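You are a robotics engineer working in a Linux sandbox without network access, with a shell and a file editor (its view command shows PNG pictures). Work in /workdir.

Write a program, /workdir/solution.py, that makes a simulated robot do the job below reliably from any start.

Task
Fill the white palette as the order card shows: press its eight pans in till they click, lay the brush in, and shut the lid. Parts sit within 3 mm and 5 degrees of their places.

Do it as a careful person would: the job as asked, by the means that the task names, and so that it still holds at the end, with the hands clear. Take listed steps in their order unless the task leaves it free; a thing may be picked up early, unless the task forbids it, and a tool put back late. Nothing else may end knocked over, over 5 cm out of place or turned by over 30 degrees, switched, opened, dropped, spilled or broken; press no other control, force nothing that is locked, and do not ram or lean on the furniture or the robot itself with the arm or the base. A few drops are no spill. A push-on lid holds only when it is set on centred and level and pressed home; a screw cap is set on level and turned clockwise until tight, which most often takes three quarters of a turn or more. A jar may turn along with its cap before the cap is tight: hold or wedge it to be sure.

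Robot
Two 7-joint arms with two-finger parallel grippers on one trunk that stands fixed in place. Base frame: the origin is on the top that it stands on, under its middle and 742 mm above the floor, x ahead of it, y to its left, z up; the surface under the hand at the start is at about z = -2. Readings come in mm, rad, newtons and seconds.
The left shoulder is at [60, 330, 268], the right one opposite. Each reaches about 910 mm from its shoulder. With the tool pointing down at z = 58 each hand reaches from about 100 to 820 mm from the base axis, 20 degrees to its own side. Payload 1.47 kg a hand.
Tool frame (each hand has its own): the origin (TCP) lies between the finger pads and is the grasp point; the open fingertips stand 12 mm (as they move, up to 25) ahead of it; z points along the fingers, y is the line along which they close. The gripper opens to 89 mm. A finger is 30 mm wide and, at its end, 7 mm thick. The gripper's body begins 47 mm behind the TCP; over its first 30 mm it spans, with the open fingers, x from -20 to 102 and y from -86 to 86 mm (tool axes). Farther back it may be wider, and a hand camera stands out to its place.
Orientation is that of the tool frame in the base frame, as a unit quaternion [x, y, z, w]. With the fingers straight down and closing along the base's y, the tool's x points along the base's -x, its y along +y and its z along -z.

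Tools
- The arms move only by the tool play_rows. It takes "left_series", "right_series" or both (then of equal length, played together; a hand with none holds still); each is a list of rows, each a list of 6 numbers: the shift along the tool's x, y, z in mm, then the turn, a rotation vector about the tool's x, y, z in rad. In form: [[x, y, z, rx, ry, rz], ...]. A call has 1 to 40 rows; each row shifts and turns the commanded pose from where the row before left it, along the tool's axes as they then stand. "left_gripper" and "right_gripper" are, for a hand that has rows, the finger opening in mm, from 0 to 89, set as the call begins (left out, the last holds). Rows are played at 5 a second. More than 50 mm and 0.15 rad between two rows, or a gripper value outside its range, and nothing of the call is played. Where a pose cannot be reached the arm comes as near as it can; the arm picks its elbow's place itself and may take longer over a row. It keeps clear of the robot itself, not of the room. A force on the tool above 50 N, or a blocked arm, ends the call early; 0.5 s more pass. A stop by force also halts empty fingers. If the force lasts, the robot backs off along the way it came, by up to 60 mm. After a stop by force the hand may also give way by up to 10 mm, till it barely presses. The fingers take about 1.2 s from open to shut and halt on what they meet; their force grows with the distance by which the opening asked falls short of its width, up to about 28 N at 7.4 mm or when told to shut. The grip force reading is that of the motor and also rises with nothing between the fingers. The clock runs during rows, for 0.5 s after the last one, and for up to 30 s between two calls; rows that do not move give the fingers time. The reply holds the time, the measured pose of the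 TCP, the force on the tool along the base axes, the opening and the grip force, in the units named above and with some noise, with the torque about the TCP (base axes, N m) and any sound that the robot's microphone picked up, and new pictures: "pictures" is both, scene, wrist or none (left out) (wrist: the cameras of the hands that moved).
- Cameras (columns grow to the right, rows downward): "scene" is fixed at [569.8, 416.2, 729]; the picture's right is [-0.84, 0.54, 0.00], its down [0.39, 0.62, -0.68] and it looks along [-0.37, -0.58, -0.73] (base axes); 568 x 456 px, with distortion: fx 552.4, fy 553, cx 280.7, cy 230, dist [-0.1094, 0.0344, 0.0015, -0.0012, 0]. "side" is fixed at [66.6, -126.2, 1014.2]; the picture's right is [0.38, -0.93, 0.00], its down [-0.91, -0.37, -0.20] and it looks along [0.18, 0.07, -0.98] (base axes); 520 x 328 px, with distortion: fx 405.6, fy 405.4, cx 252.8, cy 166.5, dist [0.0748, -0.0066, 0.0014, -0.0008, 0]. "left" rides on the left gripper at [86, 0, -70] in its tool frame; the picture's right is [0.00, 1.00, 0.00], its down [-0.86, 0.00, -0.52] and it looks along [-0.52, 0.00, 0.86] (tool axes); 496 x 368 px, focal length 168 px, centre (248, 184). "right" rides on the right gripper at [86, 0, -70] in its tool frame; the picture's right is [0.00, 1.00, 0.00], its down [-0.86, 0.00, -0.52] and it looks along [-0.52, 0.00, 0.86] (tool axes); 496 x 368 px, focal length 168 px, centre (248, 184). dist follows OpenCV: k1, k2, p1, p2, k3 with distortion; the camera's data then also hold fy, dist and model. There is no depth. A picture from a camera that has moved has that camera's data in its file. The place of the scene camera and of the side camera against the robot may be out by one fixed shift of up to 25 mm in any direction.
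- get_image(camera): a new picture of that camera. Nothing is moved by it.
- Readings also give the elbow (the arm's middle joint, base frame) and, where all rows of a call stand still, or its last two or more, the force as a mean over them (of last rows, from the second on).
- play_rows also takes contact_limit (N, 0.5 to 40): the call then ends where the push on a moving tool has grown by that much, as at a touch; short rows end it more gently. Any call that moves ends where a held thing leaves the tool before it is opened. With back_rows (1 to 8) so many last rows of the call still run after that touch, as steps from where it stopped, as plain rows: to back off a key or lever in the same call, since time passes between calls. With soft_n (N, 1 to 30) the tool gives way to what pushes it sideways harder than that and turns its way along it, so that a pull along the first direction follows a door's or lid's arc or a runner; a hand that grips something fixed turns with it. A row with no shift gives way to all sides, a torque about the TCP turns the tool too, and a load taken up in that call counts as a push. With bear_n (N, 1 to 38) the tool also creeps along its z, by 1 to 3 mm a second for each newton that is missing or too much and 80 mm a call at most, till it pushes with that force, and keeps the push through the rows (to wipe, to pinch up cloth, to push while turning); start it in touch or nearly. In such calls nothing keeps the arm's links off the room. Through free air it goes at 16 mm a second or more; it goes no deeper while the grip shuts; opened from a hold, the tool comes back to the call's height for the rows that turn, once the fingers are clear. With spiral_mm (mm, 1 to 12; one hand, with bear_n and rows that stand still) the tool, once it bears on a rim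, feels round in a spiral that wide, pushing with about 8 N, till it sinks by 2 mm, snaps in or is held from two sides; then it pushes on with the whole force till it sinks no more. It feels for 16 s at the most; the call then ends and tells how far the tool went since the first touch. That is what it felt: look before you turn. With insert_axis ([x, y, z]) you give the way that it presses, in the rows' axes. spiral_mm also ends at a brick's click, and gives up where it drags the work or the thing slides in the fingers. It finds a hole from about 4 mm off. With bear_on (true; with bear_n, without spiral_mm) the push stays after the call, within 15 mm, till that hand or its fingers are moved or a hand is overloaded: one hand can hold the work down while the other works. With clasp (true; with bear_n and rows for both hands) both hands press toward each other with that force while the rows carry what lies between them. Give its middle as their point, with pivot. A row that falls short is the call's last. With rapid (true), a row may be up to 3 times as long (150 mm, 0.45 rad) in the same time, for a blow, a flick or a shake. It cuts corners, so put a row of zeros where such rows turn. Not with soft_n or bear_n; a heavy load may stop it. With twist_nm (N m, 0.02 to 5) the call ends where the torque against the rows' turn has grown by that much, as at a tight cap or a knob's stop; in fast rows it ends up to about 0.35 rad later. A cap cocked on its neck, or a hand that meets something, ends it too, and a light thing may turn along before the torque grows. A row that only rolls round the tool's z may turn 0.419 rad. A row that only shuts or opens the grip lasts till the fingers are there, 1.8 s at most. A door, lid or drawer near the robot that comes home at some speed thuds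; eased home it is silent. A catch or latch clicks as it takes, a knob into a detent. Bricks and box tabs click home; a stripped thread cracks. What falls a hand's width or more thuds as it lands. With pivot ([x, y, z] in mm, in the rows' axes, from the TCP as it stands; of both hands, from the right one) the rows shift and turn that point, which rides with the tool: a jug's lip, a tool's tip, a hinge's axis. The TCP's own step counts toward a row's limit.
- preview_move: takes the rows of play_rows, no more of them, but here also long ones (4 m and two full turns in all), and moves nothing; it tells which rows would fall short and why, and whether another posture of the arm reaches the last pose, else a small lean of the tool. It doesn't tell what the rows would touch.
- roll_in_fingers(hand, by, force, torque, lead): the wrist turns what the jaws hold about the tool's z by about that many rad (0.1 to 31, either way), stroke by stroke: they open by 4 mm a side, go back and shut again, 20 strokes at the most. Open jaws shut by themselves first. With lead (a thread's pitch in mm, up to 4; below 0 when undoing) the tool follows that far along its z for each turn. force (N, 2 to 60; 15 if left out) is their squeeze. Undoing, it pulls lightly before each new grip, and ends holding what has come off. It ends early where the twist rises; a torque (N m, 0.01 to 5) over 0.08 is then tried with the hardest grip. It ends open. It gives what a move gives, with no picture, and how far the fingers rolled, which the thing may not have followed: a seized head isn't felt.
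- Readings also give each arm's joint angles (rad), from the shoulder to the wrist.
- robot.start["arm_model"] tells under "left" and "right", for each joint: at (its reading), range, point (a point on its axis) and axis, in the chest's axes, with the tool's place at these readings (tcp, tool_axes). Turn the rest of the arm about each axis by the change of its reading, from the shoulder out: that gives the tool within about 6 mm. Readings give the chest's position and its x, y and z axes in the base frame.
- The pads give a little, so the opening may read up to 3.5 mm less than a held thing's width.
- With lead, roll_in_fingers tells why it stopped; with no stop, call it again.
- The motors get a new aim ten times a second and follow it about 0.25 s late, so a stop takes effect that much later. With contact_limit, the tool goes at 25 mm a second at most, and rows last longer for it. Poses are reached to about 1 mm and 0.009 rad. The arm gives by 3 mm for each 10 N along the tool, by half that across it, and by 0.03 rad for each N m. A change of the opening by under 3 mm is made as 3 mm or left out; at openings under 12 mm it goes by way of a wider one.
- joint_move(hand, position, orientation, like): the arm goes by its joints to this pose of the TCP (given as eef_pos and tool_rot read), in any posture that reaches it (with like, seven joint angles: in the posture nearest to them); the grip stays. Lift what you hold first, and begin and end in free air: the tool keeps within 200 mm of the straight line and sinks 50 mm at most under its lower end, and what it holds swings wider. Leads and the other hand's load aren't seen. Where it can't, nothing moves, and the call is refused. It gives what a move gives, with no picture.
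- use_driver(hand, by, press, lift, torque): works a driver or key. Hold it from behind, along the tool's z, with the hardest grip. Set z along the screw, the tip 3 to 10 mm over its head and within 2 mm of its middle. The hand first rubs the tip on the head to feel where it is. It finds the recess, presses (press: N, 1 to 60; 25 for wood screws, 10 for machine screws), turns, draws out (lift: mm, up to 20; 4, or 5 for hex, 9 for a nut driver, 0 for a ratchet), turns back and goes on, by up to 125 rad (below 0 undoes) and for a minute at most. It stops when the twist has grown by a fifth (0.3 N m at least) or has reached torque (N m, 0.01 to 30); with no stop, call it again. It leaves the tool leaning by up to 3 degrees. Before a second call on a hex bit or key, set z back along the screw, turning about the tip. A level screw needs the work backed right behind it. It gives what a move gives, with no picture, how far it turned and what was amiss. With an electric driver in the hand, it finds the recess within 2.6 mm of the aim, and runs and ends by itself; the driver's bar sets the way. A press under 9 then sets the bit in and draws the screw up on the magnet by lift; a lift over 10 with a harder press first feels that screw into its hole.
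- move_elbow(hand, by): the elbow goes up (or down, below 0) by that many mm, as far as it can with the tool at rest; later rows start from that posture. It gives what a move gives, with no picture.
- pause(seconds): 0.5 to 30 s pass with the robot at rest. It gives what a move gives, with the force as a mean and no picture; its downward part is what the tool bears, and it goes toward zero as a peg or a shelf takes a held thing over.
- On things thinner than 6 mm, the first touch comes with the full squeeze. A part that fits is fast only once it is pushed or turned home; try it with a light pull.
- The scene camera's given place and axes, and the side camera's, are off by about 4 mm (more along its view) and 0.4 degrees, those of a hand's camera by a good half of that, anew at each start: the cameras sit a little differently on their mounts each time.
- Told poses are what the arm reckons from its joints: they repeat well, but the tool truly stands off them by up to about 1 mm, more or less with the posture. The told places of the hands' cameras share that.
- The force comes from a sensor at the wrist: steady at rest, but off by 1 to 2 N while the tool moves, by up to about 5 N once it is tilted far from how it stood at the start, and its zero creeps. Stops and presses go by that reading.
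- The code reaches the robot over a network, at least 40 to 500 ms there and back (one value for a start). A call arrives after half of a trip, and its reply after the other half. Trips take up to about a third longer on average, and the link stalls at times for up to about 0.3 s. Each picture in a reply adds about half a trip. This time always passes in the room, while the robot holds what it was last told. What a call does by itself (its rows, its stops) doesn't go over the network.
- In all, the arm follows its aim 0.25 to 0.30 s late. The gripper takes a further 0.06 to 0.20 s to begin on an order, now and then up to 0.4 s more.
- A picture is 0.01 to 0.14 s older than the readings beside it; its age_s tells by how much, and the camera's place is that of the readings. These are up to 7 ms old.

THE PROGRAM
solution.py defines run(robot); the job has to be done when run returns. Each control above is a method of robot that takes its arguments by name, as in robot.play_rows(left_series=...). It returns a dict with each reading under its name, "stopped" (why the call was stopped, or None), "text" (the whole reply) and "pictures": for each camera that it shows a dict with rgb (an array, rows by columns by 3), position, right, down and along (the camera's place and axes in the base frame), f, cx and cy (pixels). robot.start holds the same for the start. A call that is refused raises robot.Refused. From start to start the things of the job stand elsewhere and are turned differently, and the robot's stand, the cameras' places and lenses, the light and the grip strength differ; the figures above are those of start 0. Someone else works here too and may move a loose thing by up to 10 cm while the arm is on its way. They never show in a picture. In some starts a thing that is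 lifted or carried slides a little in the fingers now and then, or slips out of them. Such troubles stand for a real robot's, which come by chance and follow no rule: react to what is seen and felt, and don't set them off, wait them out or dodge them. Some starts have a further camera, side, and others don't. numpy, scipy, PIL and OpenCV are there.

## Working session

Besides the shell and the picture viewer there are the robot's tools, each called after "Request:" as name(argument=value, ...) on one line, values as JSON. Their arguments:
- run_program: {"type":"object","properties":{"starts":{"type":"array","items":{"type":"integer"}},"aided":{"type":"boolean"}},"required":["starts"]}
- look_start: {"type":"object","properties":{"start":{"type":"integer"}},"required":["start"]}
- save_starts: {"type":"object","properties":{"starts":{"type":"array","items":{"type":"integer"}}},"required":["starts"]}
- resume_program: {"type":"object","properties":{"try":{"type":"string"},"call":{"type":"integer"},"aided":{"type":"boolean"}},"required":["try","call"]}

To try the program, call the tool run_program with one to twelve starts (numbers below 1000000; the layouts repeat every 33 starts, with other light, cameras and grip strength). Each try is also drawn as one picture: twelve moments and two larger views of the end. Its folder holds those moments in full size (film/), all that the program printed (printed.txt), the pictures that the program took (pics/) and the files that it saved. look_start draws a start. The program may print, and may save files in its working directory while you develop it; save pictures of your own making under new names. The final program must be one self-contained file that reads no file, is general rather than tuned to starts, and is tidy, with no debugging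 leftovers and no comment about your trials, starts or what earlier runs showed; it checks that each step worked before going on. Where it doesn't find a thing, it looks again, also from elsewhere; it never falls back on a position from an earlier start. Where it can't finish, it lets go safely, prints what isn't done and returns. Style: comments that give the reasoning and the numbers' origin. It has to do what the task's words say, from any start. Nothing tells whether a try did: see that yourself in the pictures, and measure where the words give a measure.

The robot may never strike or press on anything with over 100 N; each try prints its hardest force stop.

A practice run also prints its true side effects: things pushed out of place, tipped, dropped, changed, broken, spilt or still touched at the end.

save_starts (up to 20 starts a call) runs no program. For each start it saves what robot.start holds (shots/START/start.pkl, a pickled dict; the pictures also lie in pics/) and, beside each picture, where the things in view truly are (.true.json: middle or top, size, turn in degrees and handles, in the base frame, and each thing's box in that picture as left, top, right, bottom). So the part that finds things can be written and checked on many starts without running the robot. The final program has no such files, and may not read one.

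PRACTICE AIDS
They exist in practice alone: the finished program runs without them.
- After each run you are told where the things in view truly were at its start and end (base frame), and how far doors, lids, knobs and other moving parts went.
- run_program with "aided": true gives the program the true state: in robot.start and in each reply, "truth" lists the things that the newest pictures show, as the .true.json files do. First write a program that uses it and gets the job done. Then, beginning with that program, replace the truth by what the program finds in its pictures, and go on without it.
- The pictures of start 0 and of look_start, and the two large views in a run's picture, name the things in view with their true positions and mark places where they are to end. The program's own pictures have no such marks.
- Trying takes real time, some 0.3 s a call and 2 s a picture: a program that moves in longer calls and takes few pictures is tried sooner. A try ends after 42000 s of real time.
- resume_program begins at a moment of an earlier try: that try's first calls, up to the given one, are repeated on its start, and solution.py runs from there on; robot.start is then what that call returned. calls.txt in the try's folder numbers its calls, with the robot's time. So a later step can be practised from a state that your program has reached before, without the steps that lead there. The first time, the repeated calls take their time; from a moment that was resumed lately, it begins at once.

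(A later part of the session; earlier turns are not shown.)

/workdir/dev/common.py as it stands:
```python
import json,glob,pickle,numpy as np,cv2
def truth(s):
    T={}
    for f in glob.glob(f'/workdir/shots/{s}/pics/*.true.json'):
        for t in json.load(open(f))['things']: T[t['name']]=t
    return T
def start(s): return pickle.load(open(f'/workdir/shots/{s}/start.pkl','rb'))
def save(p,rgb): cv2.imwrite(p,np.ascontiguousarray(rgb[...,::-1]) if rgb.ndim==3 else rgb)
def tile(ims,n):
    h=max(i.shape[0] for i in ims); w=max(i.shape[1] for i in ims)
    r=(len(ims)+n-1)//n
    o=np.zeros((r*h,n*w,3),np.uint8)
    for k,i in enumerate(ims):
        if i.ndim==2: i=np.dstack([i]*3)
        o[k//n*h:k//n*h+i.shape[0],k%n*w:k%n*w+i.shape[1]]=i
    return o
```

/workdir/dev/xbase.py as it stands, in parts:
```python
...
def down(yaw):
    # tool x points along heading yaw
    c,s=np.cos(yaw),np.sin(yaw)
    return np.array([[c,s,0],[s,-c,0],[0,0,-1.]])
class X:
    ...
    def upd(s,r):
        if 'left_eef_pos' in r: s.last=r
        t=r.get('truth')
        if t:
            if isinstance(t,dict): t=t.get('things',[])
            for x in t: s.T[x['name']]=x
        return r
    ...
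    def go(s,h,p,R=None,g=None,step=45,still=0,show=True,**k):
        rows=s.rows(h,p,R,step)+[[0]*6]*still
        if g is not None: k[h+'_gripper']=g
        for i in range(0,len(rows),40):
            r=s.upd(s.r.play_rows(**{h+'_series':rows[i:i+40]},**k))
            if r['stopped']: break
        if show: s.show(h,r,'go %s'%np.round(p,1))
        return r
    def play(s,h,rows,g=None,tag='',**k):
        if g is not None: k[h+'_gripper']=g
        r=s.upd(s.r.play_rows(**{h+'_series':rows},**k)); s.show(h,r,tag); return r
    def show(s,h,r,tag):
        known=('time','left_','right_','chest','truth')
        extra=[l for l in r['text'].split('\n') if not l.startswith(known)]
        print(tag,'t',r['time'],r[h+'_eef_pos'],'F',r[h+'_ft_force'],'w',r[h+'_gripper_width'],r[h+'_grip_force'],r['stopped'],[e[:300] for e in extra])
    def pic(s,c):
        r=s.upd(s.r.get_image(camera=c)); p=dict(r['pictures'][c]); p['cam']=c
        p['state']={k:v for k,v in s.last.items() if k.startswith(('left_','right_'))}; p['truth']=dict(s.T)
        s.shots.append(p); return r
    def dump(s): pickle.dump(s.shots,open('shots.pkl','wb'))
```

```bash
cd /workdir; ls runs/003_start0 runs/003_start0/*/; head -c 9000 runs/003_start0/printed.txt; head -20 runs/003_start0/calls.txt | cut -c1-200
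```

```text
runs/003_start0:
calls.txt
film
film.png
pics
printed.txt
shots.pkl
solution.py

runs/003_start0/film/:
00_0s.png
01_17s.png
02_41s.png
03_64s.png
04_93s.png
05_118s.png
06_153s.png
07_188s.png
08_235s.png
09_280s.png
10_360s.png
11_409s.png

runs/003_start0/pics/:
000_left.json
000_left.png
000_right.json
000_right.png
000_scene.json
000_scene.png
000_side.json
000_side.png
007_right.json
007_right.png
009_right.json
009_right.png
011_right.json
011_right.png
013_right.json
013_right.png
014_scene.json
014_scene.png
015_side.json
015_side.png
017_right.json
017_right.png
022_right.json
022_right.png
023_scene.json
023_scene.png
025_right.json
025_right.png
043_right.json
043_right.png
057_right.json
057_right.png
070_right.json
070_right.png
083_right.json
083_right.png
095_right.json
095_right.png
107_right.json
107_right.png
118_right.json
118_right.png
129_right.json
129_right.png
140_right.json
140_right.png
/workdir/runs/003_start0 <class 'list'> [{'name': 'refill palette', 'centre': [289.0, -228.0, 4.0], 'size': [206.0, 92.0, 12.0], 'yaw': -176.0, 'tilt': 0, 'foot_top_z': [-2.0, 10.0]}, {'name': 'double brush', 'centre': [52.0, -118.0, 4.0], 'size': [128.0, 12.0, 12.0], 'yaw': 77.0, 'tilt': 0, 'foot_top_z': [-2.0, 10.0]}, {'name': 'white eyeshadow pan', 'centre': [226.0, -122.0, 3.0], 'size': [20.0, 34.0, 10.0], 'yaw': -5.0, 'tilt': 0, 'foot_top_z': [-2.0, 8.0]}, {'name': 'pink eyeshadow pan', 'centre': [88.0, -3.0, 3.0], 'size': [20.0, 34.0, 10.0], 'yaw': 3.0, 'tilt': 0, 'foot_top_z': [-2.0, 8.0]}, {'name': 'gold eyeshadow pan', 'cen
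go [330 330 300] t 3.2 [330.9, 329.1, 300.4] F [-0.5, 0.1, 0.0] w 88.7 0.1 None ["left joints allow a turn about the tool's z of: [1.571, -6.283]"]
time: 3.2
left_eef_pos: [330.9, 329.1, 300.4]
left_tool_rot: [0.0, 1.0, 0.0, -0.001]
left_ft_force: [-0.5, 0.1, 0.0]
left_wrist_torque: [-0.02, -0.07, -0.01]
left_gripper_width: 88.7
left_grip_force: 0.1
left_joint angles: [0.375, -0.757, -0.26, 2.442, -0.18, 1.443, -2.934]
left_elbow: [-87.9, 403.1, 516.1]
right_eef_pos: [390.1, -531.2, 235.8]
right_tool_rot: [-0.001, 1.0, -0.001, 0.001]
right_ft_force: [0.1, 0.1, -0.1]
right_wrist_torque: [-0.02, 0.02, 0.01]
right_gripper_width: 88.7
right_grip_force: 0.0
right_joint angles: [-1.042, -0.316, 0.452, 2.307, 0.15, 1.122, 2.464]
right_elbow: [56.8, -278.8, 560.9]
left joints allow a turn about the tool's z of: [1.571, -6.283]
chest position: [0.0, -0.0, 268.0]
chest axes: [[1.0, 0.0, 0.0], [0.0, 1.0, 0.0], [0.0, 0.0, 1.0]]
{'stopped': None, 'time': 3.2, 'left_eef_pos': [330.9, 329.1, 300.4], 'left_tool_rot': [0.0, 1.0, 0.0, -0.001], 'left_ft_force': [-0.5, 0.1, 0.0], 'left_wrist_torque': [-0.02, -0.07, -0.01], 'left_gripper_width': 88.7, 'left_grip_force': 0.1, 'left_joint angles': [0.375, -0.757, -0.26, 2.442, -0.18, 1.443, -2.934], 'left_elbow': [-87.9, 403.1, 516.1], 'right_eef_pos': [390.1, -531.2, 235.8], 'right_tool_rot': [-0.001, 1.0, -0.001, 0.001], 'right_ft_force': [0.1, 0.1, -0.1], 'right_wrist_torque': [-0.02, 0.02, 0.01], 'right_gripper_width': 88.7, 'right_grip_force': 0.0, 'right_joint angles': [-1.042, -0.316, 0.452, 2.307, 0.15, 1.122, 2.464], 'right_elbow': [56.8, -278.8, 560.9], "left joints allow a turn about the tool's z of": [1.571, -6.283], 'chest position': [0.0, -0.0, 268.0], 'chest axes': [[1.0, 0.0, 0.0], [0.0, 1.0, 0.0], [0.0, 0.0, 1.0]], 'pictures':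 {}}
{'stopped': None, 'text': 'right hand would fall short: row 8, 9, 10, 11 (row 8: joint 2, 7 at its end (1 is at the shoulder); short by 10.0 mm and 0.035 rad; another posture of the arm reaches the last pose)', 'right hand would fall short': 'row 8, 9, 10, 11 (row 8: joint 2, 7 at its end (1 is at the shoulder); short by 10.0 mm and 0.035 rad; another posture of the arm reaches the last pose)', 'truth': [{'name': 'refill palette', 'centre': [289.0, -228.0, 4.0], 'size': [206.0, 92.0, 12.0], 'yaw': -176.0, 'tilt': 0, 'foot_top_z': [-2.0, 10.0]}, {'name': 'double brush', 'centre': [52.0, -118.0, 4.0], 'size': [128.0, 12.0, 12.0], 'yaw': 77.0, 'tilt': 0, 'foot_top_z': [-2.0, 10.0]}, {'name': 'white eyeshadow pan', 'centre': [226.0, -122.0, 3.0], 'size': [20.0, 34.0, 10.0], 'yaw': -5.0, 'tilt': 0, 'foot_top_z': [-2.0, 8.0]}, {'name': 'pink eyeshadow pan', 'centre': [88.0, -3.0, 3.0], 'size': [20.0, 34.0, 10.0], 'yaw': 3.0, 'tilt': 0, 'foot_top_z': [-2.0, 8.0]}, {'name': 'gold eyeshadow pan', 'centre': [231.0, -19.0, 3.0], 'size': [20.0, 34.0, 10.0], 'yaw': 76.0, 'tilt': 0, 'foot_top_z': [-2.0, 8.0]}, {'name': 'orange eyeshadow pan', 'centre': [134.0, -131.0, 3.0], 'size': [20.0, 34.0, 10.0], 'yaw': 146.0, 'tilt': 0, 'foot_top_z': [-2.0, 8.0]}, {'name': 'teal eyeshadow pan', 'centre': [348.0, 65.0, 3.0], 'size': [20.0, 34.0, 10.0], 'yaw': -42.0, 'tilt': 0, 'foot_top_z': [-2.0, 8.0]}, {'name': 'brown eyeshadow pan', 'centre': [172.0, -47.0, 3.0], 'size': [20.0, 34.0, 10.0], 'yaw': 2.0, 'tilt': 0, 'foot_top_z': [-2.0, 8.0]}, {'name': 'purple eyeshadow pan', 'centre': [126.0, -236.0, 3.0], 'size': [20.0, 34.0, 10.0], 'yaw': 33.0, 'tilt': 0, 'foot_top_z': [-2.0, 8.0]}, {'name': 'black eyeshadow pan', 'centre': [117.0, 221.0, 3.0], 'size': [20.0, 34.0, 10.0], 'yaw': 49.0, 'tilt':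 0, 'foot_top_z': [-2.0, 8.0]}, {'name': 'carton of brushes', 'centre': [494.0, -601.0, 43.0], 'size': [190.0, 150.0, 90.0], 'yaw': -84.0, 'tilt': 0, 'foot_top_z': [-2.0, 88.0]}, {'name': 'brush stand', 'centre': [223.0, -469.0, 6.0], 'size': [70.0, 36.0, 15.0], 'yaw': -5.0, 'tilt': 0, 'foot_top_z': [-2.0, 13.0]}, {'name': 'refill palette lid', 'centre': [295.0, -309.0, 41.0], 'handles': [[297.0, -338.0, 81.0]], 'moves': 'turns', 'axis': [1.0, 0.07, 0.0], 'pivot': [292.0, -275.0, 8.0], 'now': 125.8, 'shut_open': [0.0, 135.0]}, {'name': 'green eyeshadow pan', 'centre': [257.0, -361.0, 3.0], 'size': [20.0, 34.0, 10.0], 'yaw': -93.0, 'tilt': 0, 'foot_top_z': [-2.0, 8.0]}, {'name': 'carton of empty palettes', 'centre': [577.0, 305.0, 53.0], 'size': [240.0, 200.0, 110.0], 'yaw': -99.0, 'tilt': 0, 'foot_top_z': [-2.0, 108.0]}, {'name': 'blue eyeshadow pan', 'centre': [220.0, 43.0, 3.0], 'size': [20.0, 34.0, 10.0], 'yaw': -96.0, 'tilt': 0, 'foot_top_z': [-2.0, 8.0]}], 'pictures': {}}
{'stopped': None, 'text': "right hand would fall short: row 3, 4 (row 3: the arm would meet the robot's body; short by 166.0 mm and 0.0 rad; no clear posture reaches the last pose from here)", 'right hand would fall short': "row 3, 4 (row 3: the arm would meet the robot's body; short by 166.0 mm and 0.0 rad; no clear posture reaches the last pose from here)", 'truth': [{'name': 'refill palette', 'centre': [289.0, -228.0, 4.0], 'size': [206.0, 92.0, 12.0], 'yaw': -176.0, 'tilt': 0, 'foot_top_z': [-2.0, 10.0]}, {'name': 'double brush', 'centre': [52.0, -118.0, 4.0], 'size': [128.0, 12.0, 12.0], 'yaw': 77.0, 'tilt': 0, 'foot_top_z': [-2.0, 10.0]}, {'name': 'white eyeshadow pan', 'centre': [226.0, -122.0, 3.0], 'size': [20.0, 34.0, 10.0], 'yaw': -5.0, 'tilt': 0, 'foot_top_z': [-2.0, 8.0]}, {'name': 'pink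 eyeshadow pan', 'centre': [88.0, -3.0, 3.0], 'size': [20.0, 34.0, 10.0], 'yaw': 3.0, 'tilt': 0, 'foot_top_z': [-2.0, 8.0]}, {'name': 'gold eyeshadow pan', 'centre': [231.0, -19.0, 3.0], 'size': [20.0, 34.0, 10.0], 'yaw': 76.0, 'tilt': 0, 'foot_top_z': [-2.0, 8.0]}, {'name': 'orange eyeshadow pan', 'centre': [134.0, -131.0, 3.0], 'size': [20.0, 34.0, 10.0], 'yaw': 146.0, 'tilt': 0, 'foot_top_z': [-2.0, 8.0]}, {'name': 'teal eyeshadow pan', 'centre': [348.0, 65.0, 3.0], 'size': [20.0, 34.0, 10.0], 'yaw': -42.0, 'tilt': 0, 'foot_top_z': [-2.0, 8.0]}, {'name': 'brown eyeshadow pan', 'centre': [172.0, -47.0, 3.0], 'size': [20.0, 34.0, 10.0], 'yaw': 2.0, 'tilt': 0, 'foot_top_z': [-2.0, 8.0]}, {'name': 'purple eyeshadow pan', 'centre': [126.0, -236.0, 3.0], 'size': [20.0, 34.0, 10.0], 'yaw': 33.0, 'tilt': 0, 'foot_top_z': [-2.0, 8.0]}, {'name': 'black eyeshadow pan', 'centre': [117.0, 221.0, 3.0], 'size': [20.0, 34.0, 10.0], 'yaw': 49.0, 'tilt': 0, 'foot_top_z': [-2.0, 8.0]}, {'name': 'carton of brushes', 'centre': [494.0, -601.0, 43.0], 'size': [190.0, 150.0, 90.0], 'yaw': -84.0, 'tilt': 0, 'foot_top_z': [-2.0, 88.0]}, {'name': 'brush stand', 'centre': [223.0, -469.0, 6.0], 'size': [70.0, 36.0, 15.0], 'yaw': -5.0, 'tilt': 0, 'foot_top_z': [-2.0, 13.0]}, {'name': 'refill palette lid', 'centre': [295.0, -309.0, 41.0], 'handles': [[297.0, -338.0, 81.0]], 'moves': 'turns', 'axis': [1.0, 0.07, 0.0], 'pivot': [292.0, -275.0, 8.0], 'now': 125.8, 'shut_open': [0.0, 135.0]}, {'name': 'green eyeshadow pan', 'centre': [257.0, -361.0, 3.0], 'size': [20.0, 34.0, 10.0], 'yaw': -93.0, 'tilt': 0, 'foot_top_z': [-2.0, 8.0]}, {'name': 'carton of empty palettes', 'centre': [577.0, 305.0, 53.0], 'size': [240.0, 200.0, 110.0], 'yaw': -99.0, 'tilt': 0, 'foot_top_z': [-2.0, 108.0]}, {'name': 'blue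 eyeshadow pan', 'centre': [220.0, 43.0, 3.0], 'size': [20.0, 34.0, 10.0], 'yaw': -96.0, 'tilt': 0, 'foot_top_z': [-2.0, 8.0]}], 'pictures': {}}
{'stopped': None, 'text': "right hand would fall short: row 2 (row 2: the arm would meet the robot's body; short by 144.0 mm and 0.0 rad; no clear posture reaches the last pose from here)", 'right hand would fall short': "row 2 (row 2: the arm would meet the robot's body; short by 144.0 mm and 0.0 rad; no clear posture reaches the last pose from here)", 'truth': [{'name': 'refill palette', 'centre': [289.0, -228.0, 4.0], 'size': [206.0, 92.0, 12.0], 'yaw': -176.0, 'tilt': 0, 'foot_top_z': [-2.0, 10.0]}, {'name': 'double brush', 'centre': [52.0, -118.0, 4.0], 'size': [128.0, 12.0, 12.0], 'yaw': 77.0, 'tilt': 0, 'foot_top_z': [-2.0, 10.0]}, {'name': 'white eyeshadow pan', 'centre': [226.0, -122.0, 3.0], 'size': [20.0, 34.0, 10.0], 'yaw': -5.0, 'tilt': 0, 'foot_top_z': [-2.0, 8.0]}, {'name': 'pink eyeshadow pan', 'centre': [88.0, -3.0, 3.0], 'size': [20.0, 34.0, 10.0], 'yaw': 3.0, 'tilt': 0, 'foot_top_z': [-2.0, 8.0]}, {'name': 'gold eyeshadow pan', 'centre': [231.0, -19.0, 3.0], 'size': [20.01 3.2 s play_rows
2 3.5 s preview_move
3 3.8 s preview_move
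4 4.0 s preview_move
5 6.4 s play_rows
6 6.6 s get_image
7 7.8 s play_rows
8 8.0 s get_image
9 9.1 s play_rows
10 9.4 s get_image
11 11.0 s play_rows
12 11.3 s get_image
13 11.7 s get_image
14 12.1 s get_image
15 13.1 s play_rows
16 13.4 s get_image
17 14.4 s play_rows
18 15.8 s play_rows
19 16.8 s play_rows
20 17.0 s get_image
```

View /workdir/runs/003_start0/film.png

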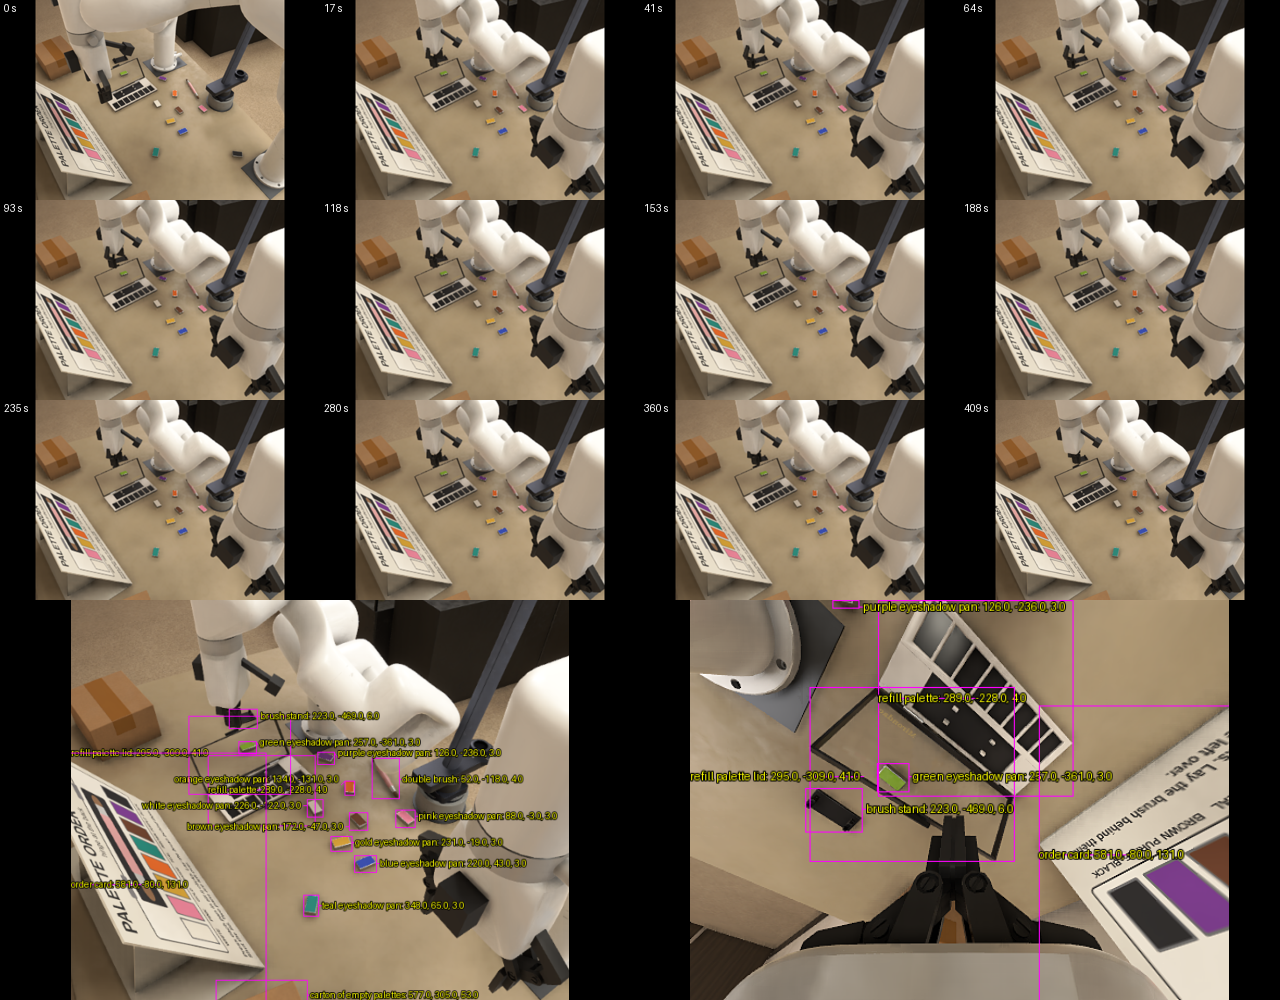

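```bash
cd /workdir/dev; python3 -c "
from common import *
np.set_printoptions(precision=3,suppress=True,linewidth=200)
from scipy.spatial.transform import Rotation as Rot
for s in (0,5):
  for h in('left','right'):
    m=start(s)['arm_model'][h]
    P=np.array(m['point']);A=np.array(m['axis']);t=np.array(m['tcp']);R=np.array(m['tool_axes']).T
    for i in range(7):
        Q=Rot.from_rotvec(-m['at'][i]*A[i]/np.linalg.norm(A[i])).as_matrix()
        P[i+1:]=(P[i+1:]-P[i])@Q.T+P[i];A[i+1:]=A[i+1:]@Q.T;t=Q@(t-P[i])+P[i];R=Q@R
    print(h,P.round(1).tolist(),A.round(3).tolist(),t,R.round(3).tolist())
for s in range(40):
    p=start(s)['pictures']['side']; print(s,p['position'].round(),p['along'].round(2),end=' | ')
ims=[]
for s in range(2,22):
    im=start(s)['pictures']['side']['rgb'].copy(); im=cv2.resize(im,None,fx=.75,fy=.75,interpolation=cv2.INTER_AREA); cv2.putText(im,str(s),(5,25),0,.9,(255,0,0),2); ims.append(im)
save('../tmp/g0.png',tile(ims,5))
"
```

```text
left [[60.0, 330.0, 0.0], [60.0, 330.0, 0.0], [60.0, 330.0, 293.0], [112.5, 330.0, 293.1], [35.1, 330.0, 635.6], [35.1, 330.0, 635.6], [-40.9, 330.0, 732.6]] [[0.0, 0.0, -1.0], [0.0, 1.0, 0.0], [-0.0, -0.0, -1.0], [0.0, 1.0, -0.0], [-0.0, -0.0, -1.0], [0.0, 1.0, -0.0], [-0.0, -0.0, -1.0]] [-40.808 330.024 882.413] [[-1.0, 0.0, 0.0], [-0.0, -1.0, 0.0], [0.0, 0.0, 1.0]]
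right [[60.0, -330.0, 0.0], [60.0, -330.0, 0.0], [59.9, -330.0, 293.0], [112.5, -330.0, 293.0], [35.1, -330.1, 635.5], [35.1, -330.1, 635.5], [-40.9, -330.0, 732.4]] [[0.0, 0.0, 1.0], [-0.0, 1.0, 0.0], [-0.0, 0.0, 1.0], [-0.0, 1.0, -0.0], [-0.0, 0.0, 1.0], [-0.0, 1.0, 0.0], [0.0, -0.0, 1.0]] [ -40.918 -330.003  882.2  ] [[-1.0, 0.0, 0.0], [-0.0, -1.0, -0.0], [0.0, -0.0, 1.0]]
left [[60.0, 330.0, 0.0], [60.0, 330.0, 0.0], [60.0, 330.0, 293.0], [112.5, 330.0, 293.1], [35.1, 329.9, 635.6], [35.1, 329.9, 635.6], [-40.9, 329.9, 732.6]] [[0.0, 0.0, -1.0], [-0.0, 1.0, 0.0], [-0.0, -0.0, -1.0], [-0.0, 1.0, 0.0], [-0.0, 0.0, -1.0], [-0.0, 1.0, 0.0], [-0.0, 0.0, -1.0]] [-40.804 329.868 882.4  ] [[-1.0, -0.0, 0.0], [0.0, -1.0, -0.0], [0.0, -0.0, 1.0]]
right [[60.0, -330.0, 0.0], [60.0, -330.0, 0.0], [60.0, -330.0, 293.0], [112.5, -330.0, 293.0], [35.0, -329.9, 635.5], [35.0, -329.9, 635.5], [-41.0, -329.9, 732.5]] [[0.0, 0.0, 1.0], [-0.0, 1.0, 0.0], [-0.0, -0.0, 1.0], [0.0, 1.0, -0.0], [-0.0, 0.0, 1.0], [0.0, 1.0, -0.0], [-0.0, 0.0, 1.0]] [ -41.041 -329.922  882.285] [[-1.0, -0.0, -0.0], [0.0, -1.0, 0.0], [-0.0, 0.0, 1.0]]
0 [  67. -126. 1014.] [ 0.18  0.07 -0.98] | 1 [  122. -1475.   364.] [ 0.14  0.97 -0.21] | 2 [ -59. -151. 1349.] [ 0.2   0.1  -0.97] | 3 [   9.   39. 1012.] [ 0.25  0.16 -0.96] | 4 [ -962. -2683.   877.] [ 0.4   0.88 -0.27] | 5 [363. 491. 391.] [-0.18 -0.91 -0.37] | 6 [ -67.   55. 1026.] [ 0.33  0.01 -0.94] | 7 [ -87. -133. 1044.] [ 0.25  0.1  -0.96] | 8 [-470. -285.  433.] [ 0.79  0.5  -0.35] | 9 [ 325. 1026.  325.] [-0.15 -0.95 -0.28] | 10 [-508. 1844.  681.] [ 0.36 -0.89 -0.26] | 11 [ 24. 984. 405.] [ 0.18 -0.92 -0.34] | 12 [  20. -954.  410.] [ 0.34  0.87 -0.37] | 13 [  83.   90. 1029.] [ 0.21  0.03 -0.98] | 14 [  238. -1129.   462.] [-0.15  0.9  -0.41] | 15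 [ 111. 1021.  396.] [ 0.16 -0.93 -0.34] | 16 [376. 680. 462.] [-0.19 -0.86 -0.47] | 17 [ 463. -896.  618.] [-0.18  0.88 -0.44] | 18 [  14. -111. 1016.] [ 0.28  0.12 -0.95] | 19 [-662. 1179.  521.] [ 0.61 -0.73 -0.3 ] | 20 [ 356. 1119.  449.] [-0.23 -0.9  -0.37] | 21 [ 665. -645.  317.] [-0.52  0.81 -0.25] | 22 [ 281. -681.  304.] [-0.08  0.97 -0.23] | 23 [-13. 211. 962.] [ 0.28 -0.14 -0.95] | 24 [-716. 1332. 1088.] [ 0.53 -0.65 -0.55] | 25 [ 381. -688.  516.] [-0.17  0.84 -0.52] | 26 [-489. -344.  296.] [ 0.81  0.55 -0.22] | 27 [ 228. -602.  431.] [ 0.05  0.91 -0.41] | 28 [  31. 1198.  583.] [ 0.14 -0.9  -0.41] | 29 [  5. -84. 993.] [ 0.25 -0.02 -0.97] | 30 [260. 611. 504.] [ 0.04 -0.86 -0.51] | 31 [   31. -1191.   314.] [ 0.17  0.97 -0.19] | 32 [-1046.   777.   615.] [ 0.71 -0.65 -0.29] | 33 [   0.  -69. 1005.] [ 0.3   0.04 -0.95] | 34 [   93. -1867.   441.] [ 0.13  0.97 -0.2 ] | 35 [ 237. -839.  427.] [ 0.08  0.92 -0.38] | 36 [784. 822. 299.] [-0.65 -0.74 -0.18] | 37 [  614. -1044.   384.] [-0.41  0.86 -0.32] | 38 [381. 865. 346.] [-0.14 -0.97 -0.19] | 39 [ -80. 1125.  611.] [ 0.23 -0.87 -0.43] | 
```

View /workdir/tmp/g0.png

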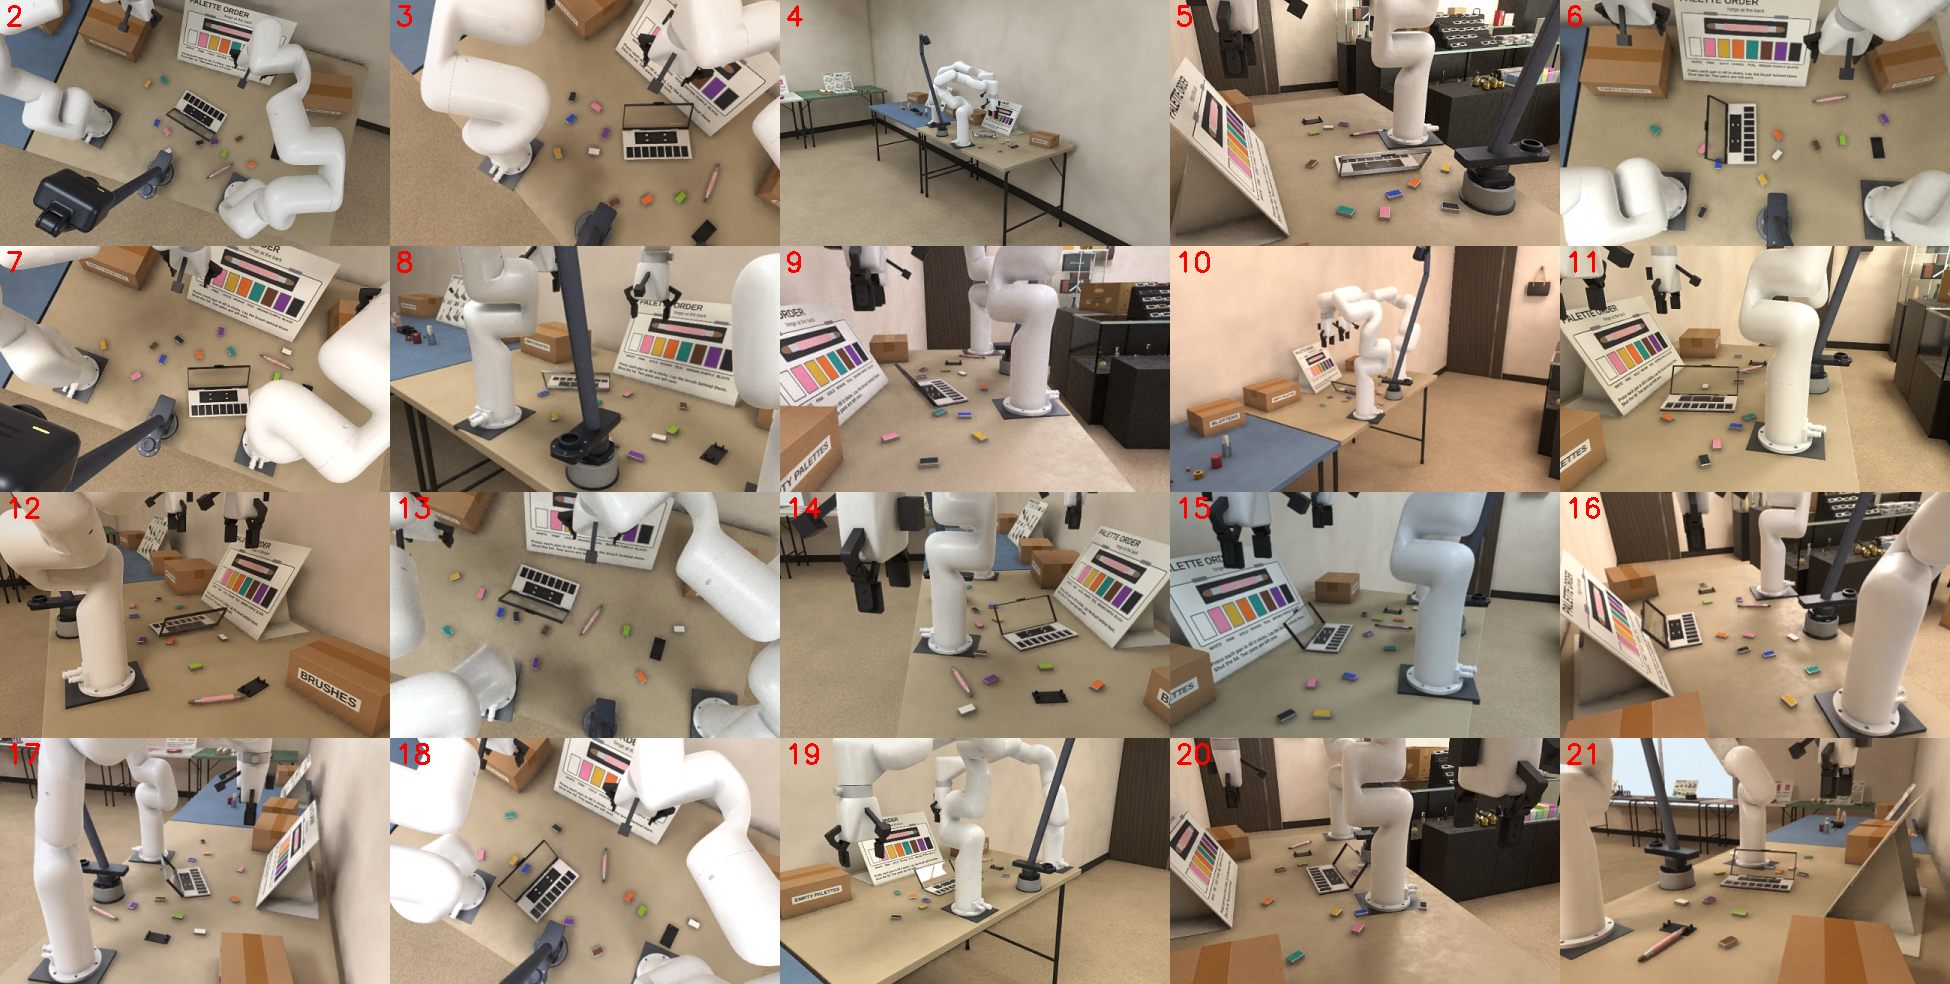

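```bash
cd /workdir; cat > dev/xkin.py <<'E'
SH={'left':np.array([60.,330,268]),'right':np.array([60.,-330,268])}
SG={'left':np.array([-1,1,-1,1,-1,1,-1.]),'right':np.ones(7)}
LO=np.array([-3.054,-2.024,-3.054,-.052,-3.054,-1.658,-3.054]);HI=np.array([3.054,2.059,3.054,3.159,3.054,3.106,3.054])
OFF=np.array([[0,0,0],[0,0,0],[0,0,293],[52.5,0,0],[-77.5,0,342.5],[0,0,0],[-76,0,97.]]);TL=149.8
def rot(ax,a):
    a=np.asarray(a,float);R=np.zeros(a.shape+(3,3));i,j=(ax+1)%3,(ax+2)%3
    R[...,ax,ax]=1;R[...,i,i]=R[...,j,j]=np.cos(a);R[...,j,i]=np.sin(a);R[...,i,j]=-np.sin(a);return R
def fk(h,q):
    q=np.asarray(q)*SG[h];R=np.broadcast_to(np.eye(3),q.shape[:-1]+(3,3));p=SH[h];out=[]
    for i in range(7):
        p=p+R@OFF[i];R=R@rot(1 if i%2 else 2,q[...,i]);out.append((p,R))
    out.append((p+R[...,2]*TL,R*[-1,-1,1]));return out
def iks(h,p,R,n=720):
    q7=np.linspace(-3.05,3.05,n);R6=(R*[-1,-1,1])@rot(2,-q7)
    W=p-R[:,2]*TL-R6@OFF[6]-SH[h];d=np.linalg.norm(W,axis=1)
    a,b=np.hypot(293,52.5),np.hypot(342.5,77.5);c=(d*d-a*a-b*b)/(2*a*b)
    ok=abs(c)<1;q4=np.arccos(np.clip(c,-1,1))+np.arctan2(52.5,293)+np.arctan2(77.5,342.5)
    R4=rot(1,q4);w=(OFF[2]+OFF[3]+R4@OFF[4])/d[:,None]
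    L=np.stack([w,np.broadcast_to([0,1.,0],w.shape),np.cross(w,[0,1.,0])],-1)
    f=np.einsum('nji,nj->ni',L,R4[...,2]);e1=W/d[:,None];y6=R6[...,1]
    k=(y6*e1).sum(1);m=y6-k[:,None]*e1;mn=np.linalg.norm(m,axis=1)+1e-9;m/=mn[:,None]
    cs=-f[:,0]*k/(f[:,2]*mn);ok&=abs(cs)<1;out=[]
    for sg in(1,-1):
        e3=cs[:,None]*m+sg*np.sqrt(np.clip(1-cs*cs,0,1))[:,None]*np.cross(e1,m)
        R3=np.stack([e1,np.cross(e3,e1),e3],-1)@L.transpose(0,2,1)
        M=(R3@R4).transpose(0,2,1)@R6
        q5=np.arctan2(-M[:,0,1],M[:,1,1]);q6=np.arctan2(-M[:,2,0],M[:,2,2])
        for s2 in(1,-1):
            q=np.stack([np.arctan2(s2*R3[:,1,2],s2*R3[:,0,2]),s2*np.arccos(np.clip(R3[:,2,2],-1,1)),np.arctan2(s2*R3[:,2,1],-s2*R3[:,2,0]),q4,q5,q6,q7],1)[ok]*SG[h]
            out.append(q[((q>LO+.05)&(q<HI-.05)).all(1)])
    return np.concatenate(out)
def ik(h,p,R):
    q=iks(h,np.array(p,float),R)
    if not len(q): return None
    return q[np.argmin(q[:,2]**2+.5*q[:,4]**2)]
def jm(x,h,p,R):
    q=ik(h,p,R)
    try: r=x.upd(x.r.joint_move(hand=h,position=[*map(float,p)],orientation=Rot.from_matrix(R).as_quat().tolist(),like=q.tolist()))
    except Exception as e: print('refused',np.round(p),q,e); return None
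    x.show(h,r,'jm %s'%np.round(p,1)); print('    want',q.round(2),'got',r[h+'_joint angles']); return r
E
cat dev/xbase.py dev/xkin.py - > tmp/t.py <<'E'
for h in SH:
    R=down(1.)@rot(0,.3);q=iks(h,np.array([300,-100,20.]),R);p,RR=fk(h,q)[-1];print(len(q),abs(p-[300,-100,20]).max(),abs(RR-R).max(),ik(h,[300,-100,20],R))
print(fk('left',[0.515, 0.222, 0.251, 1.588, -0.056, 1.34, -2.368])[-1])
E
python3 tmp/t.py
sed -i "s/known=('time',/known=('time','left joints','right joints',/" dev/xbase.py
cat dev/xbase.py dev/xkin.py - > solution.py <<'E'
def run(robot):
    x=X(robot)
    pal=x.T['refill palette']; c=np.array(pal['centre']); a=np.radians(pal['yaw']); z0=pal['foot_top_z'][0]
    u=np.array([np.cos(a),np.sin(a),0]); v=np.array([-u[1],u[0],0]); Z=np.array([0,0,1.]); c[2]=z0
    t=time.time()
    jm(x,'left',[250,600,300],down(0))
    h='right'
    jm(x,h,c+Z*190,down(a-np.pi/2)); x.pic(h)
    x.go(h,c+Z*70+v*30); x.pic(h)
    x.go(h,c+Z*45+v*10); x.pic(h)
    x.go(h,c+Z*40-v*20,g=45,still=5); x.pic(h); x.pic('scene');x.pic('side')
    x.go(h,c+Z*40-v*20+u*50); x.pic(h)
    x.go(h,c+Z*130); jm(x,h,c+Z*130,down(a+np.pi)); x.go(h,c+Z*40-v*20); x.pic(h); x.pic('scene')
    x.go(h,c+Z*40-v*20-u*70); x.pic(h)
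    x.go(h,c+Z*130)
    p=np.array([330,-80,z0+45.]); jm(x,h,p+Z*80,down(a+np.pi)); x.go(h,p)
    for g in(89,70,50,40,34,28,20,0):
        x.go(h,p-Z*12,g=g,still=8,show=False)
        x.go(h,p-Z*40,step=1.5,contact_limit=3)
        x.play(h,[[0]*6]*2)
        x.go(h,p,show=False); x.pic(h)
    # the other hand looks at this one
    x.go(h,p+Z*80,g=45,still=5); x.go(h,[330,0,125]); 
    R=down(np.pi/2)@rot(1,-0.6)
    jm(x,'left',[330,190,170],R); x.pic('left')
    jm(x,h,[330,0,125],down(-np.pi/2)); x.pic('left')
    x.play(h,[[0]*6]*6,g=0); x.pic('left')
    print('real',time.time()-t)
    x.dump()
E
```

```text
525 7.592952044888079e-07 1.83220710825438e-09 [0.97095265 0.57267095 0.04491855 1.85892625 0.12264925 0.98632425
 1.93011127]
862 3.951654036882246e-06 1.1653689294492631e-08 [ 0.60674025  0.0940391   0.04625807  2.63531751  0.52237925  0.58072358
 -0.81022253]
(array([461.39657544, -32.50637399, 292.22972341]), array([[-9.99999218e-01, -6.10650150e-04, -1.09162346e-03],
       [-6.11481056e-04,  9.99999523e-01,  7.60993903e-04],
       [ 1.09115824e-03,  7.61660814e-04, -9.99999115e-01]]))
```

Request:
run_program(starts=[0], aided=true)

```text
start 0: the program ran to its end; ended at 105 s after 71 calls; force stops 0; side effects: none; picture: runs/004_start0/film.png
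truly, at the start (base frame, mm): refill palette middle [289.0, -228.0, 4.0], turned -176.0 degrees; double brush middle [52.0, -118.0, 4.0], turned 77.0 degrees; white eyeshadow pan middle [226.0, -122.0, 3.0], turned -5.0 degrees; pink eyeshadow pan middle [88.0, -3.0, 3.0], turned 3.0 degrees; gold eyeshadow pan middle [231.0, -19.0, 3.0], turned 76.0 degrees; orange eyeshadow pan middle [134.0, -131.0, 3.0], turned 146.0 degrees; teal eyeshadow pan middle [348.0, 65.0, 3.0], turned -42.0 degrees; brown eyeshadow pan middle [172.0, -47.0, 3.0], turned 2.0 degrees; purple eyeshadow pan middle [126.0, -236.0, 3.0], turned 33.0 degrees; black eyeshadow pan middle [117.0, 221.0, 3.0], turned 49.0 degrees; carton of brushes middle [494.0, -601.0, 43.0], turned -84.0 degrees; order card middle [581.0, -80.0, 131.0], turned -85.0 degrees; brush stand middle [223.0, -469.0, 6.0], turned -5.0 degrees; refill palette lid middle [295.0, -309.0, 41.0], turned to 125.8 degrees (shut 0.0, open 135.0); green eyeshadow pan middle [257.0, -361.0, 3.0], turned -93.0 degrees; blue eyeshadow pan middle [220.0, 43.0, 3.0], turned -96.0 degrees
truly, at the end (base frame, mm): refill palette middle [289.0, -228.0, 4.0], turned -176.0 degrees; double brush middle [52.0, -118.0, 4.0], turned 77.0 degrees; white eyeshadow pan middle [226.0, -122.0, 3.0], turned -5.0 degrees; pink eyeshadow pan middle [88.0, -3.0, 3.0], turned 3.0 degrees; gold eyeshadow pan middle [231.0, -19.0, 3.0], turned 76.0 degrees; orange eyeshadow pan middle [134.0, -131.0, 3.0], turned 146.0 degrees; teal eyeshadow pan middle [348.0, 65.0, 3.0], turned -42.0 degrees; brown eyeshadow pan middle [172.0, -47.0, 3.0], turned 2.0 degrees; purple eyeshadow pan middle [126.0, -236.0, 3.0], turned 33.0 degrees; black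 eyeshadow pan middle [117.0, 221.0, 3.0], turned 49.0 degrees; blue eyeshadow pan middle [220.0, 43.0, 3.0], turned -96.0 degrees; order card middle [581.0, -80.0, 131.0], turned -85.0 degrees; carton of empty palettes middle [577.0, 305.0, 53.0], turned -99.0 degrees; refill palette lid middle [295.0, -309.0, 41.0], turned to 125.8 degrees (shut 0.0, open 135.0); green eyeshadow pan middle [257.0, -361.0, 3.0], turned -93.0 degrees
truly, parts that move: refill palette lid turns from 0 (shut) to 135 (open) degrees: 125.8 at the start, 125.8 to 125.8 on the way, 125.8 at the end
.9, -79.1, 23.4] F [0.2, -0.3, 0.5] w 34.1 0.1 stopped in row 8 (right hand): the force on the tool changed by as much as was asked; the commanded pose now lies on the row's line, as far along as the tool got ["stopped in row 8 (right hand): the force on the tool changed by as much as was asked; the commanded pose now lies on the row's line, as far along as the tool got"]
 t 66.2 [330.9, -79.1, 23.4] F [0.1, -0.2, 0.3] w 34.1 0.0 None []
go [330. -80.   3.] t 72.5 [330.3, -79.8, 23.7] F [0.2, -0.2, 0.5] w 27.9 0.0 stopped in row 8 (right hand): the force on the tool changed by as much as was asked; the commanded pose now lies on the row's line, as far along as the tool got ["stopped in row 8 (right hand): the force on the tool changed by as much as was asked; the commanded pose now lies on the row's line, as far along as the tool got"]
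 t 73.7 [330.4, -79.7, 23.7] F [0.3, -0.2, 0.2] w 27.9 0.1 None []
go [330. -80.   3.] t 79.8 [329.7, -79.2, 23.9] F [0.3, 0.1, 0.0] w 20.1 0.1 stopped in row 7 (right hand): the force on the tool changed by as much as was asked; the commanded pose now lies on the row's line, as far along as the tool got ["stopped in row 7 (right hand): the force on the tool changed by as much as was asked; the commanded pose now lies on the row's line, as far along as the tool got"]
 t 81.0 [329.7, -79.2, 23.9] F [0.3, 0.1, 0.1] w 20.1 0.1 None []
go [330. -80.   3.] t 87.1 [330.2, -79.5, 22.9] F [0.3, 0.1, 0.1] w 0.0 22.8 stopped in row 7 (right hand): the force on the tool changed by as much as was asked; the commanded pose now lies on the row's line, as far along as the tool got ["stopped in row 7 (right hand): the force on the tool changed by as much as was asked; the commanded pose now lies on the row's line, as far along as the tool got"]
 t 88.3 [330.2, -79.5, 22.9] F [0.5, -0.1, 0.2] w 0.0 22.8 None []
go [330. -80. 123.] t 91.8 [330.6, -79.8, 122.3] F [0.5, 0.1, -0.1] w 45.0 0.1 None []
go [330   0 125] t 93.7 [330.7, -0.0, 125.2] F [0.5, 0.0, -0.2] w 45.0 0.2 None []
jm [330 190 170] t 97.2 [330.2, 189.7, 170.7] F [-0.4, 0.8, -0.4] w 88.7 0.0 None []
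    want [ 0.32 -0.59 -0.2   2.84  0.63  0.9   1.31] got [0.297, -0.588, -0.18, 2.834, 0.648, 0.908, 1.302]
jm [330   0 125] t 101.2 [330.0, 0.6, 125.1] F [0.4, 0.1, 0.0] w 45.0 0.0 None []
    want [ 0.85  0.01  0.04  2.35 -0.    0.78  2.46] got [0.688, 0.005, 0.199, 2.358, -0.005, 0.775, 2.461]
 t 104.1 [330.1, 0.5, 125.0] F [0.4, 0.0, 0.0] w 0.0 23.0 None []
real 75.38573241233826
```

```bash
cd /workdir; cut -c1-135 runs/004_start0/printed.txt | head -34; cd dev; python3 -c "
from common import *
S=pickle.load(open('../runs/004_start0/shots.pkl','rb'))
print([s['cam'] for s in S])
up=lambda i:cv2.resize(i,None,fx=1.9,fy=1.9,interpolation=cv2.INTER_CUBIC)
save('../tmp/a.png',tile([up(S[i]['rgb']) for i in (2,3,7,9)],2))
save('../tmp/b.png',tile([up(S[i]['rgb']) for i in (-3,-2,-1,-4)],2))
"
```

```text
jm [250 600 300] t 2.7 [249.7, 600.2, 299.8] F [-0.2, 0.6, -0.9] w 88.7 0.1 None []
    want [-0.95 -0.51 -0.01  2.31 -0.    1.34 -0.95] got [-0.956, -0.51, -0.002, 2.311, 0.0, 1.34, -0.955]
jm [ 289. -228.  188.] t 7.7 [289.3, -228.0, 188.2] F [0.1, 0.1, -0.1] w 88.7 0.2 None []
    want [ 0.43 -0.77 -0.01  2.8  -0.    1.12 -1.22] got [0.445, -0.771, -0.024, 2.794, -0.019, 1.121, -1.21]
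go [ 291.1 -257.9   68. ] t 9.5 [290.7, -257.7, 68.0] F [0.3, -0.1, 0.1] w 88.7 0.1 None []
go [ 289.7 -238.    43. ] t 10.8 [290.1, -238.1, 42.9] F [0.0, 0.0, -0.1] w 88.7 0.0 None []
go [ 287.6 -208.    38. ] t 13.2 [287.0, -207.9, 37.4] F [0.1, 0.0, -0.1] w 45.3 0.1 None []
go [ 237.7 -211.5   38. ] t 15.4 [238.2, -211.5, 38.7] F [0.2, 0.0, 0.1] w 45.3 0.0 None []
go [ 289. -228.  128.] t 17.1 [289.3, -228.6, 127.6] F [0.2, 0.2, -0.2] w 45.3 0.1 None []
jm [ 289. -228.  128.] t 19.9 [288.9, -227.8, 127.7] F [0.1, -0.1, -0.1] w 45.3 0.0 None []
    want [ 0.42 -0.67 -0.    2.92 -0.    0.89  0.35] got [0.408, -0.668, 0.012, 2.922, 0.012, 0.887, 0.342]
go [ 287.6 -208.    38. ] t 21.3 [287.4, -208.0, 38.3] F [0.3, -0.1, -0.2] w 45.3 0.0 None []
go [ 357.4 -203.2   38. ] t 23.3 [357.9, -203.8, 38.2] F [0.2, -0.4, 0.0] w 45.3 0.0 None []
go [ 289. -228.  128.] t 25.1 [288.4, -227.9, 127.5] F [0.3, -0.2, 0.0] w 45.3 0.1 None []
jm [330. -80. 123.] t 26.7 [329.9, -79.7, 122.9] F [0.2, 0.0, 0.1] w 45.3 0.1 None []
    want [ 0.73 -0.18  0.01  2.56  0.    0.76  0.67] got [0.703, -0.175, 0.044, 2.56, 0.012, 0.756, 0.667]
go [330. -80.  43.] t 27.9 [329.9, -80.1, 43.9] F [0.1, 0.0, 0.1] w 45.3 0.1 None []
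go [330. -80.   3.] t 34.4 [330.1, -80.3, 11.1] F [0.1, -0.2, 0.5] w 88.7 0.3 stopped in row 16 (right hand): the force on the tool cha
 t 35.6 [330.2, -80.1, 11.1] F [0.1, -0.1, 0.4] w 88.7 0.5 None []
go [330. -80.   3.] t 42.6 [330.3, -79.4, 17.4] F [0.0, -0.6, 0.8] w 70.1 0.1 stopped in row 11 (right hand): the force on the tool cha
 t 43.8 [330.3, -79.3, 17.4] F [0.3, -0.3, 0.2] w 70.1 0.1 None []
go [330. -80.   3.] t 50.2 [330.2, -79.4, 21.5] F [0.3, 0.0, 0.1] w 49.9 0.1 stopped in row 9 (right hand): the force on the tool chang
 t 51.4 [330.2, -79.4, 21.5] F [0.1, 0.0, 0.4] w 49.9 0.1 None []
go [330. -80.   3.] t 57.5 [330.6, -79.4, 22.8] F [-0.3, -0.3, 1.0] w 40.0 0.0 stopped in row 7 (right hand): the force on the tool cha
 t 58.8 [330.7, -79.3, 22.9] F [0.2, 0.0, 0.3] w 40.0 0.1 None []
go [330. -80.   3.] t 65.0 [330.9, -79.1, 23.4] F [0.2, -0.3, 0.5] w 34.1 0.1 stopped in row 8 (right hand): the force on the tool chan
 t 66.2 [330.9, -79.1, 23.4] F [0.1, -0.2, 0.3] w 34.1 0.0 None []
go [330. -80.   3.] t 72.5 [330.3, -79.8, 23.7] F [0.2, -0.2, 0.5] w 27.9 0.0 stopped in row 8 (right hand): the force on the tool chan
 t 73.7 [330.4, -79.7, 23.7] F [0.3, -0.2, 0.2] w 27.9 0.1 None []
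go [330. -80.   3.] t 79.8 [329.7, -79.2, 23.9] F [0.3, 0.1, 0.0] w 20.1 0.1 stopped in row 7 (right hand): the force on the tool chang
 t 81.0 [329.7, -79.2, 23.9] F [0.3, 0.1, 0.1] w 20.1 0.1 None []
go [330. -80.   3.] t 87.1 [330.2, -79.5, 22.9] F [0.3, 0.1, 0.1] w 0.0 22.8 stopped in row 7 (right hand): the force on the tool chang
 t 88.3 [330.2, -79.5, 22.9] F [0.5, -0.1, 0.2] w 0.0 22.8 None []
go [330. -80. 123.] t 91.8 [330.6, -79.8, 122.3] F [0.5, 0.1, -0.1] w 45.0 0.1 None []
['right', 'right', 'right', 'right', 'scene', 'side', 'right', 'right', 'scene', 'right', 'right', 'right', 'right', 'right', 'right', 'right', 'right', 'right', 'left', 'left', 'left']
```

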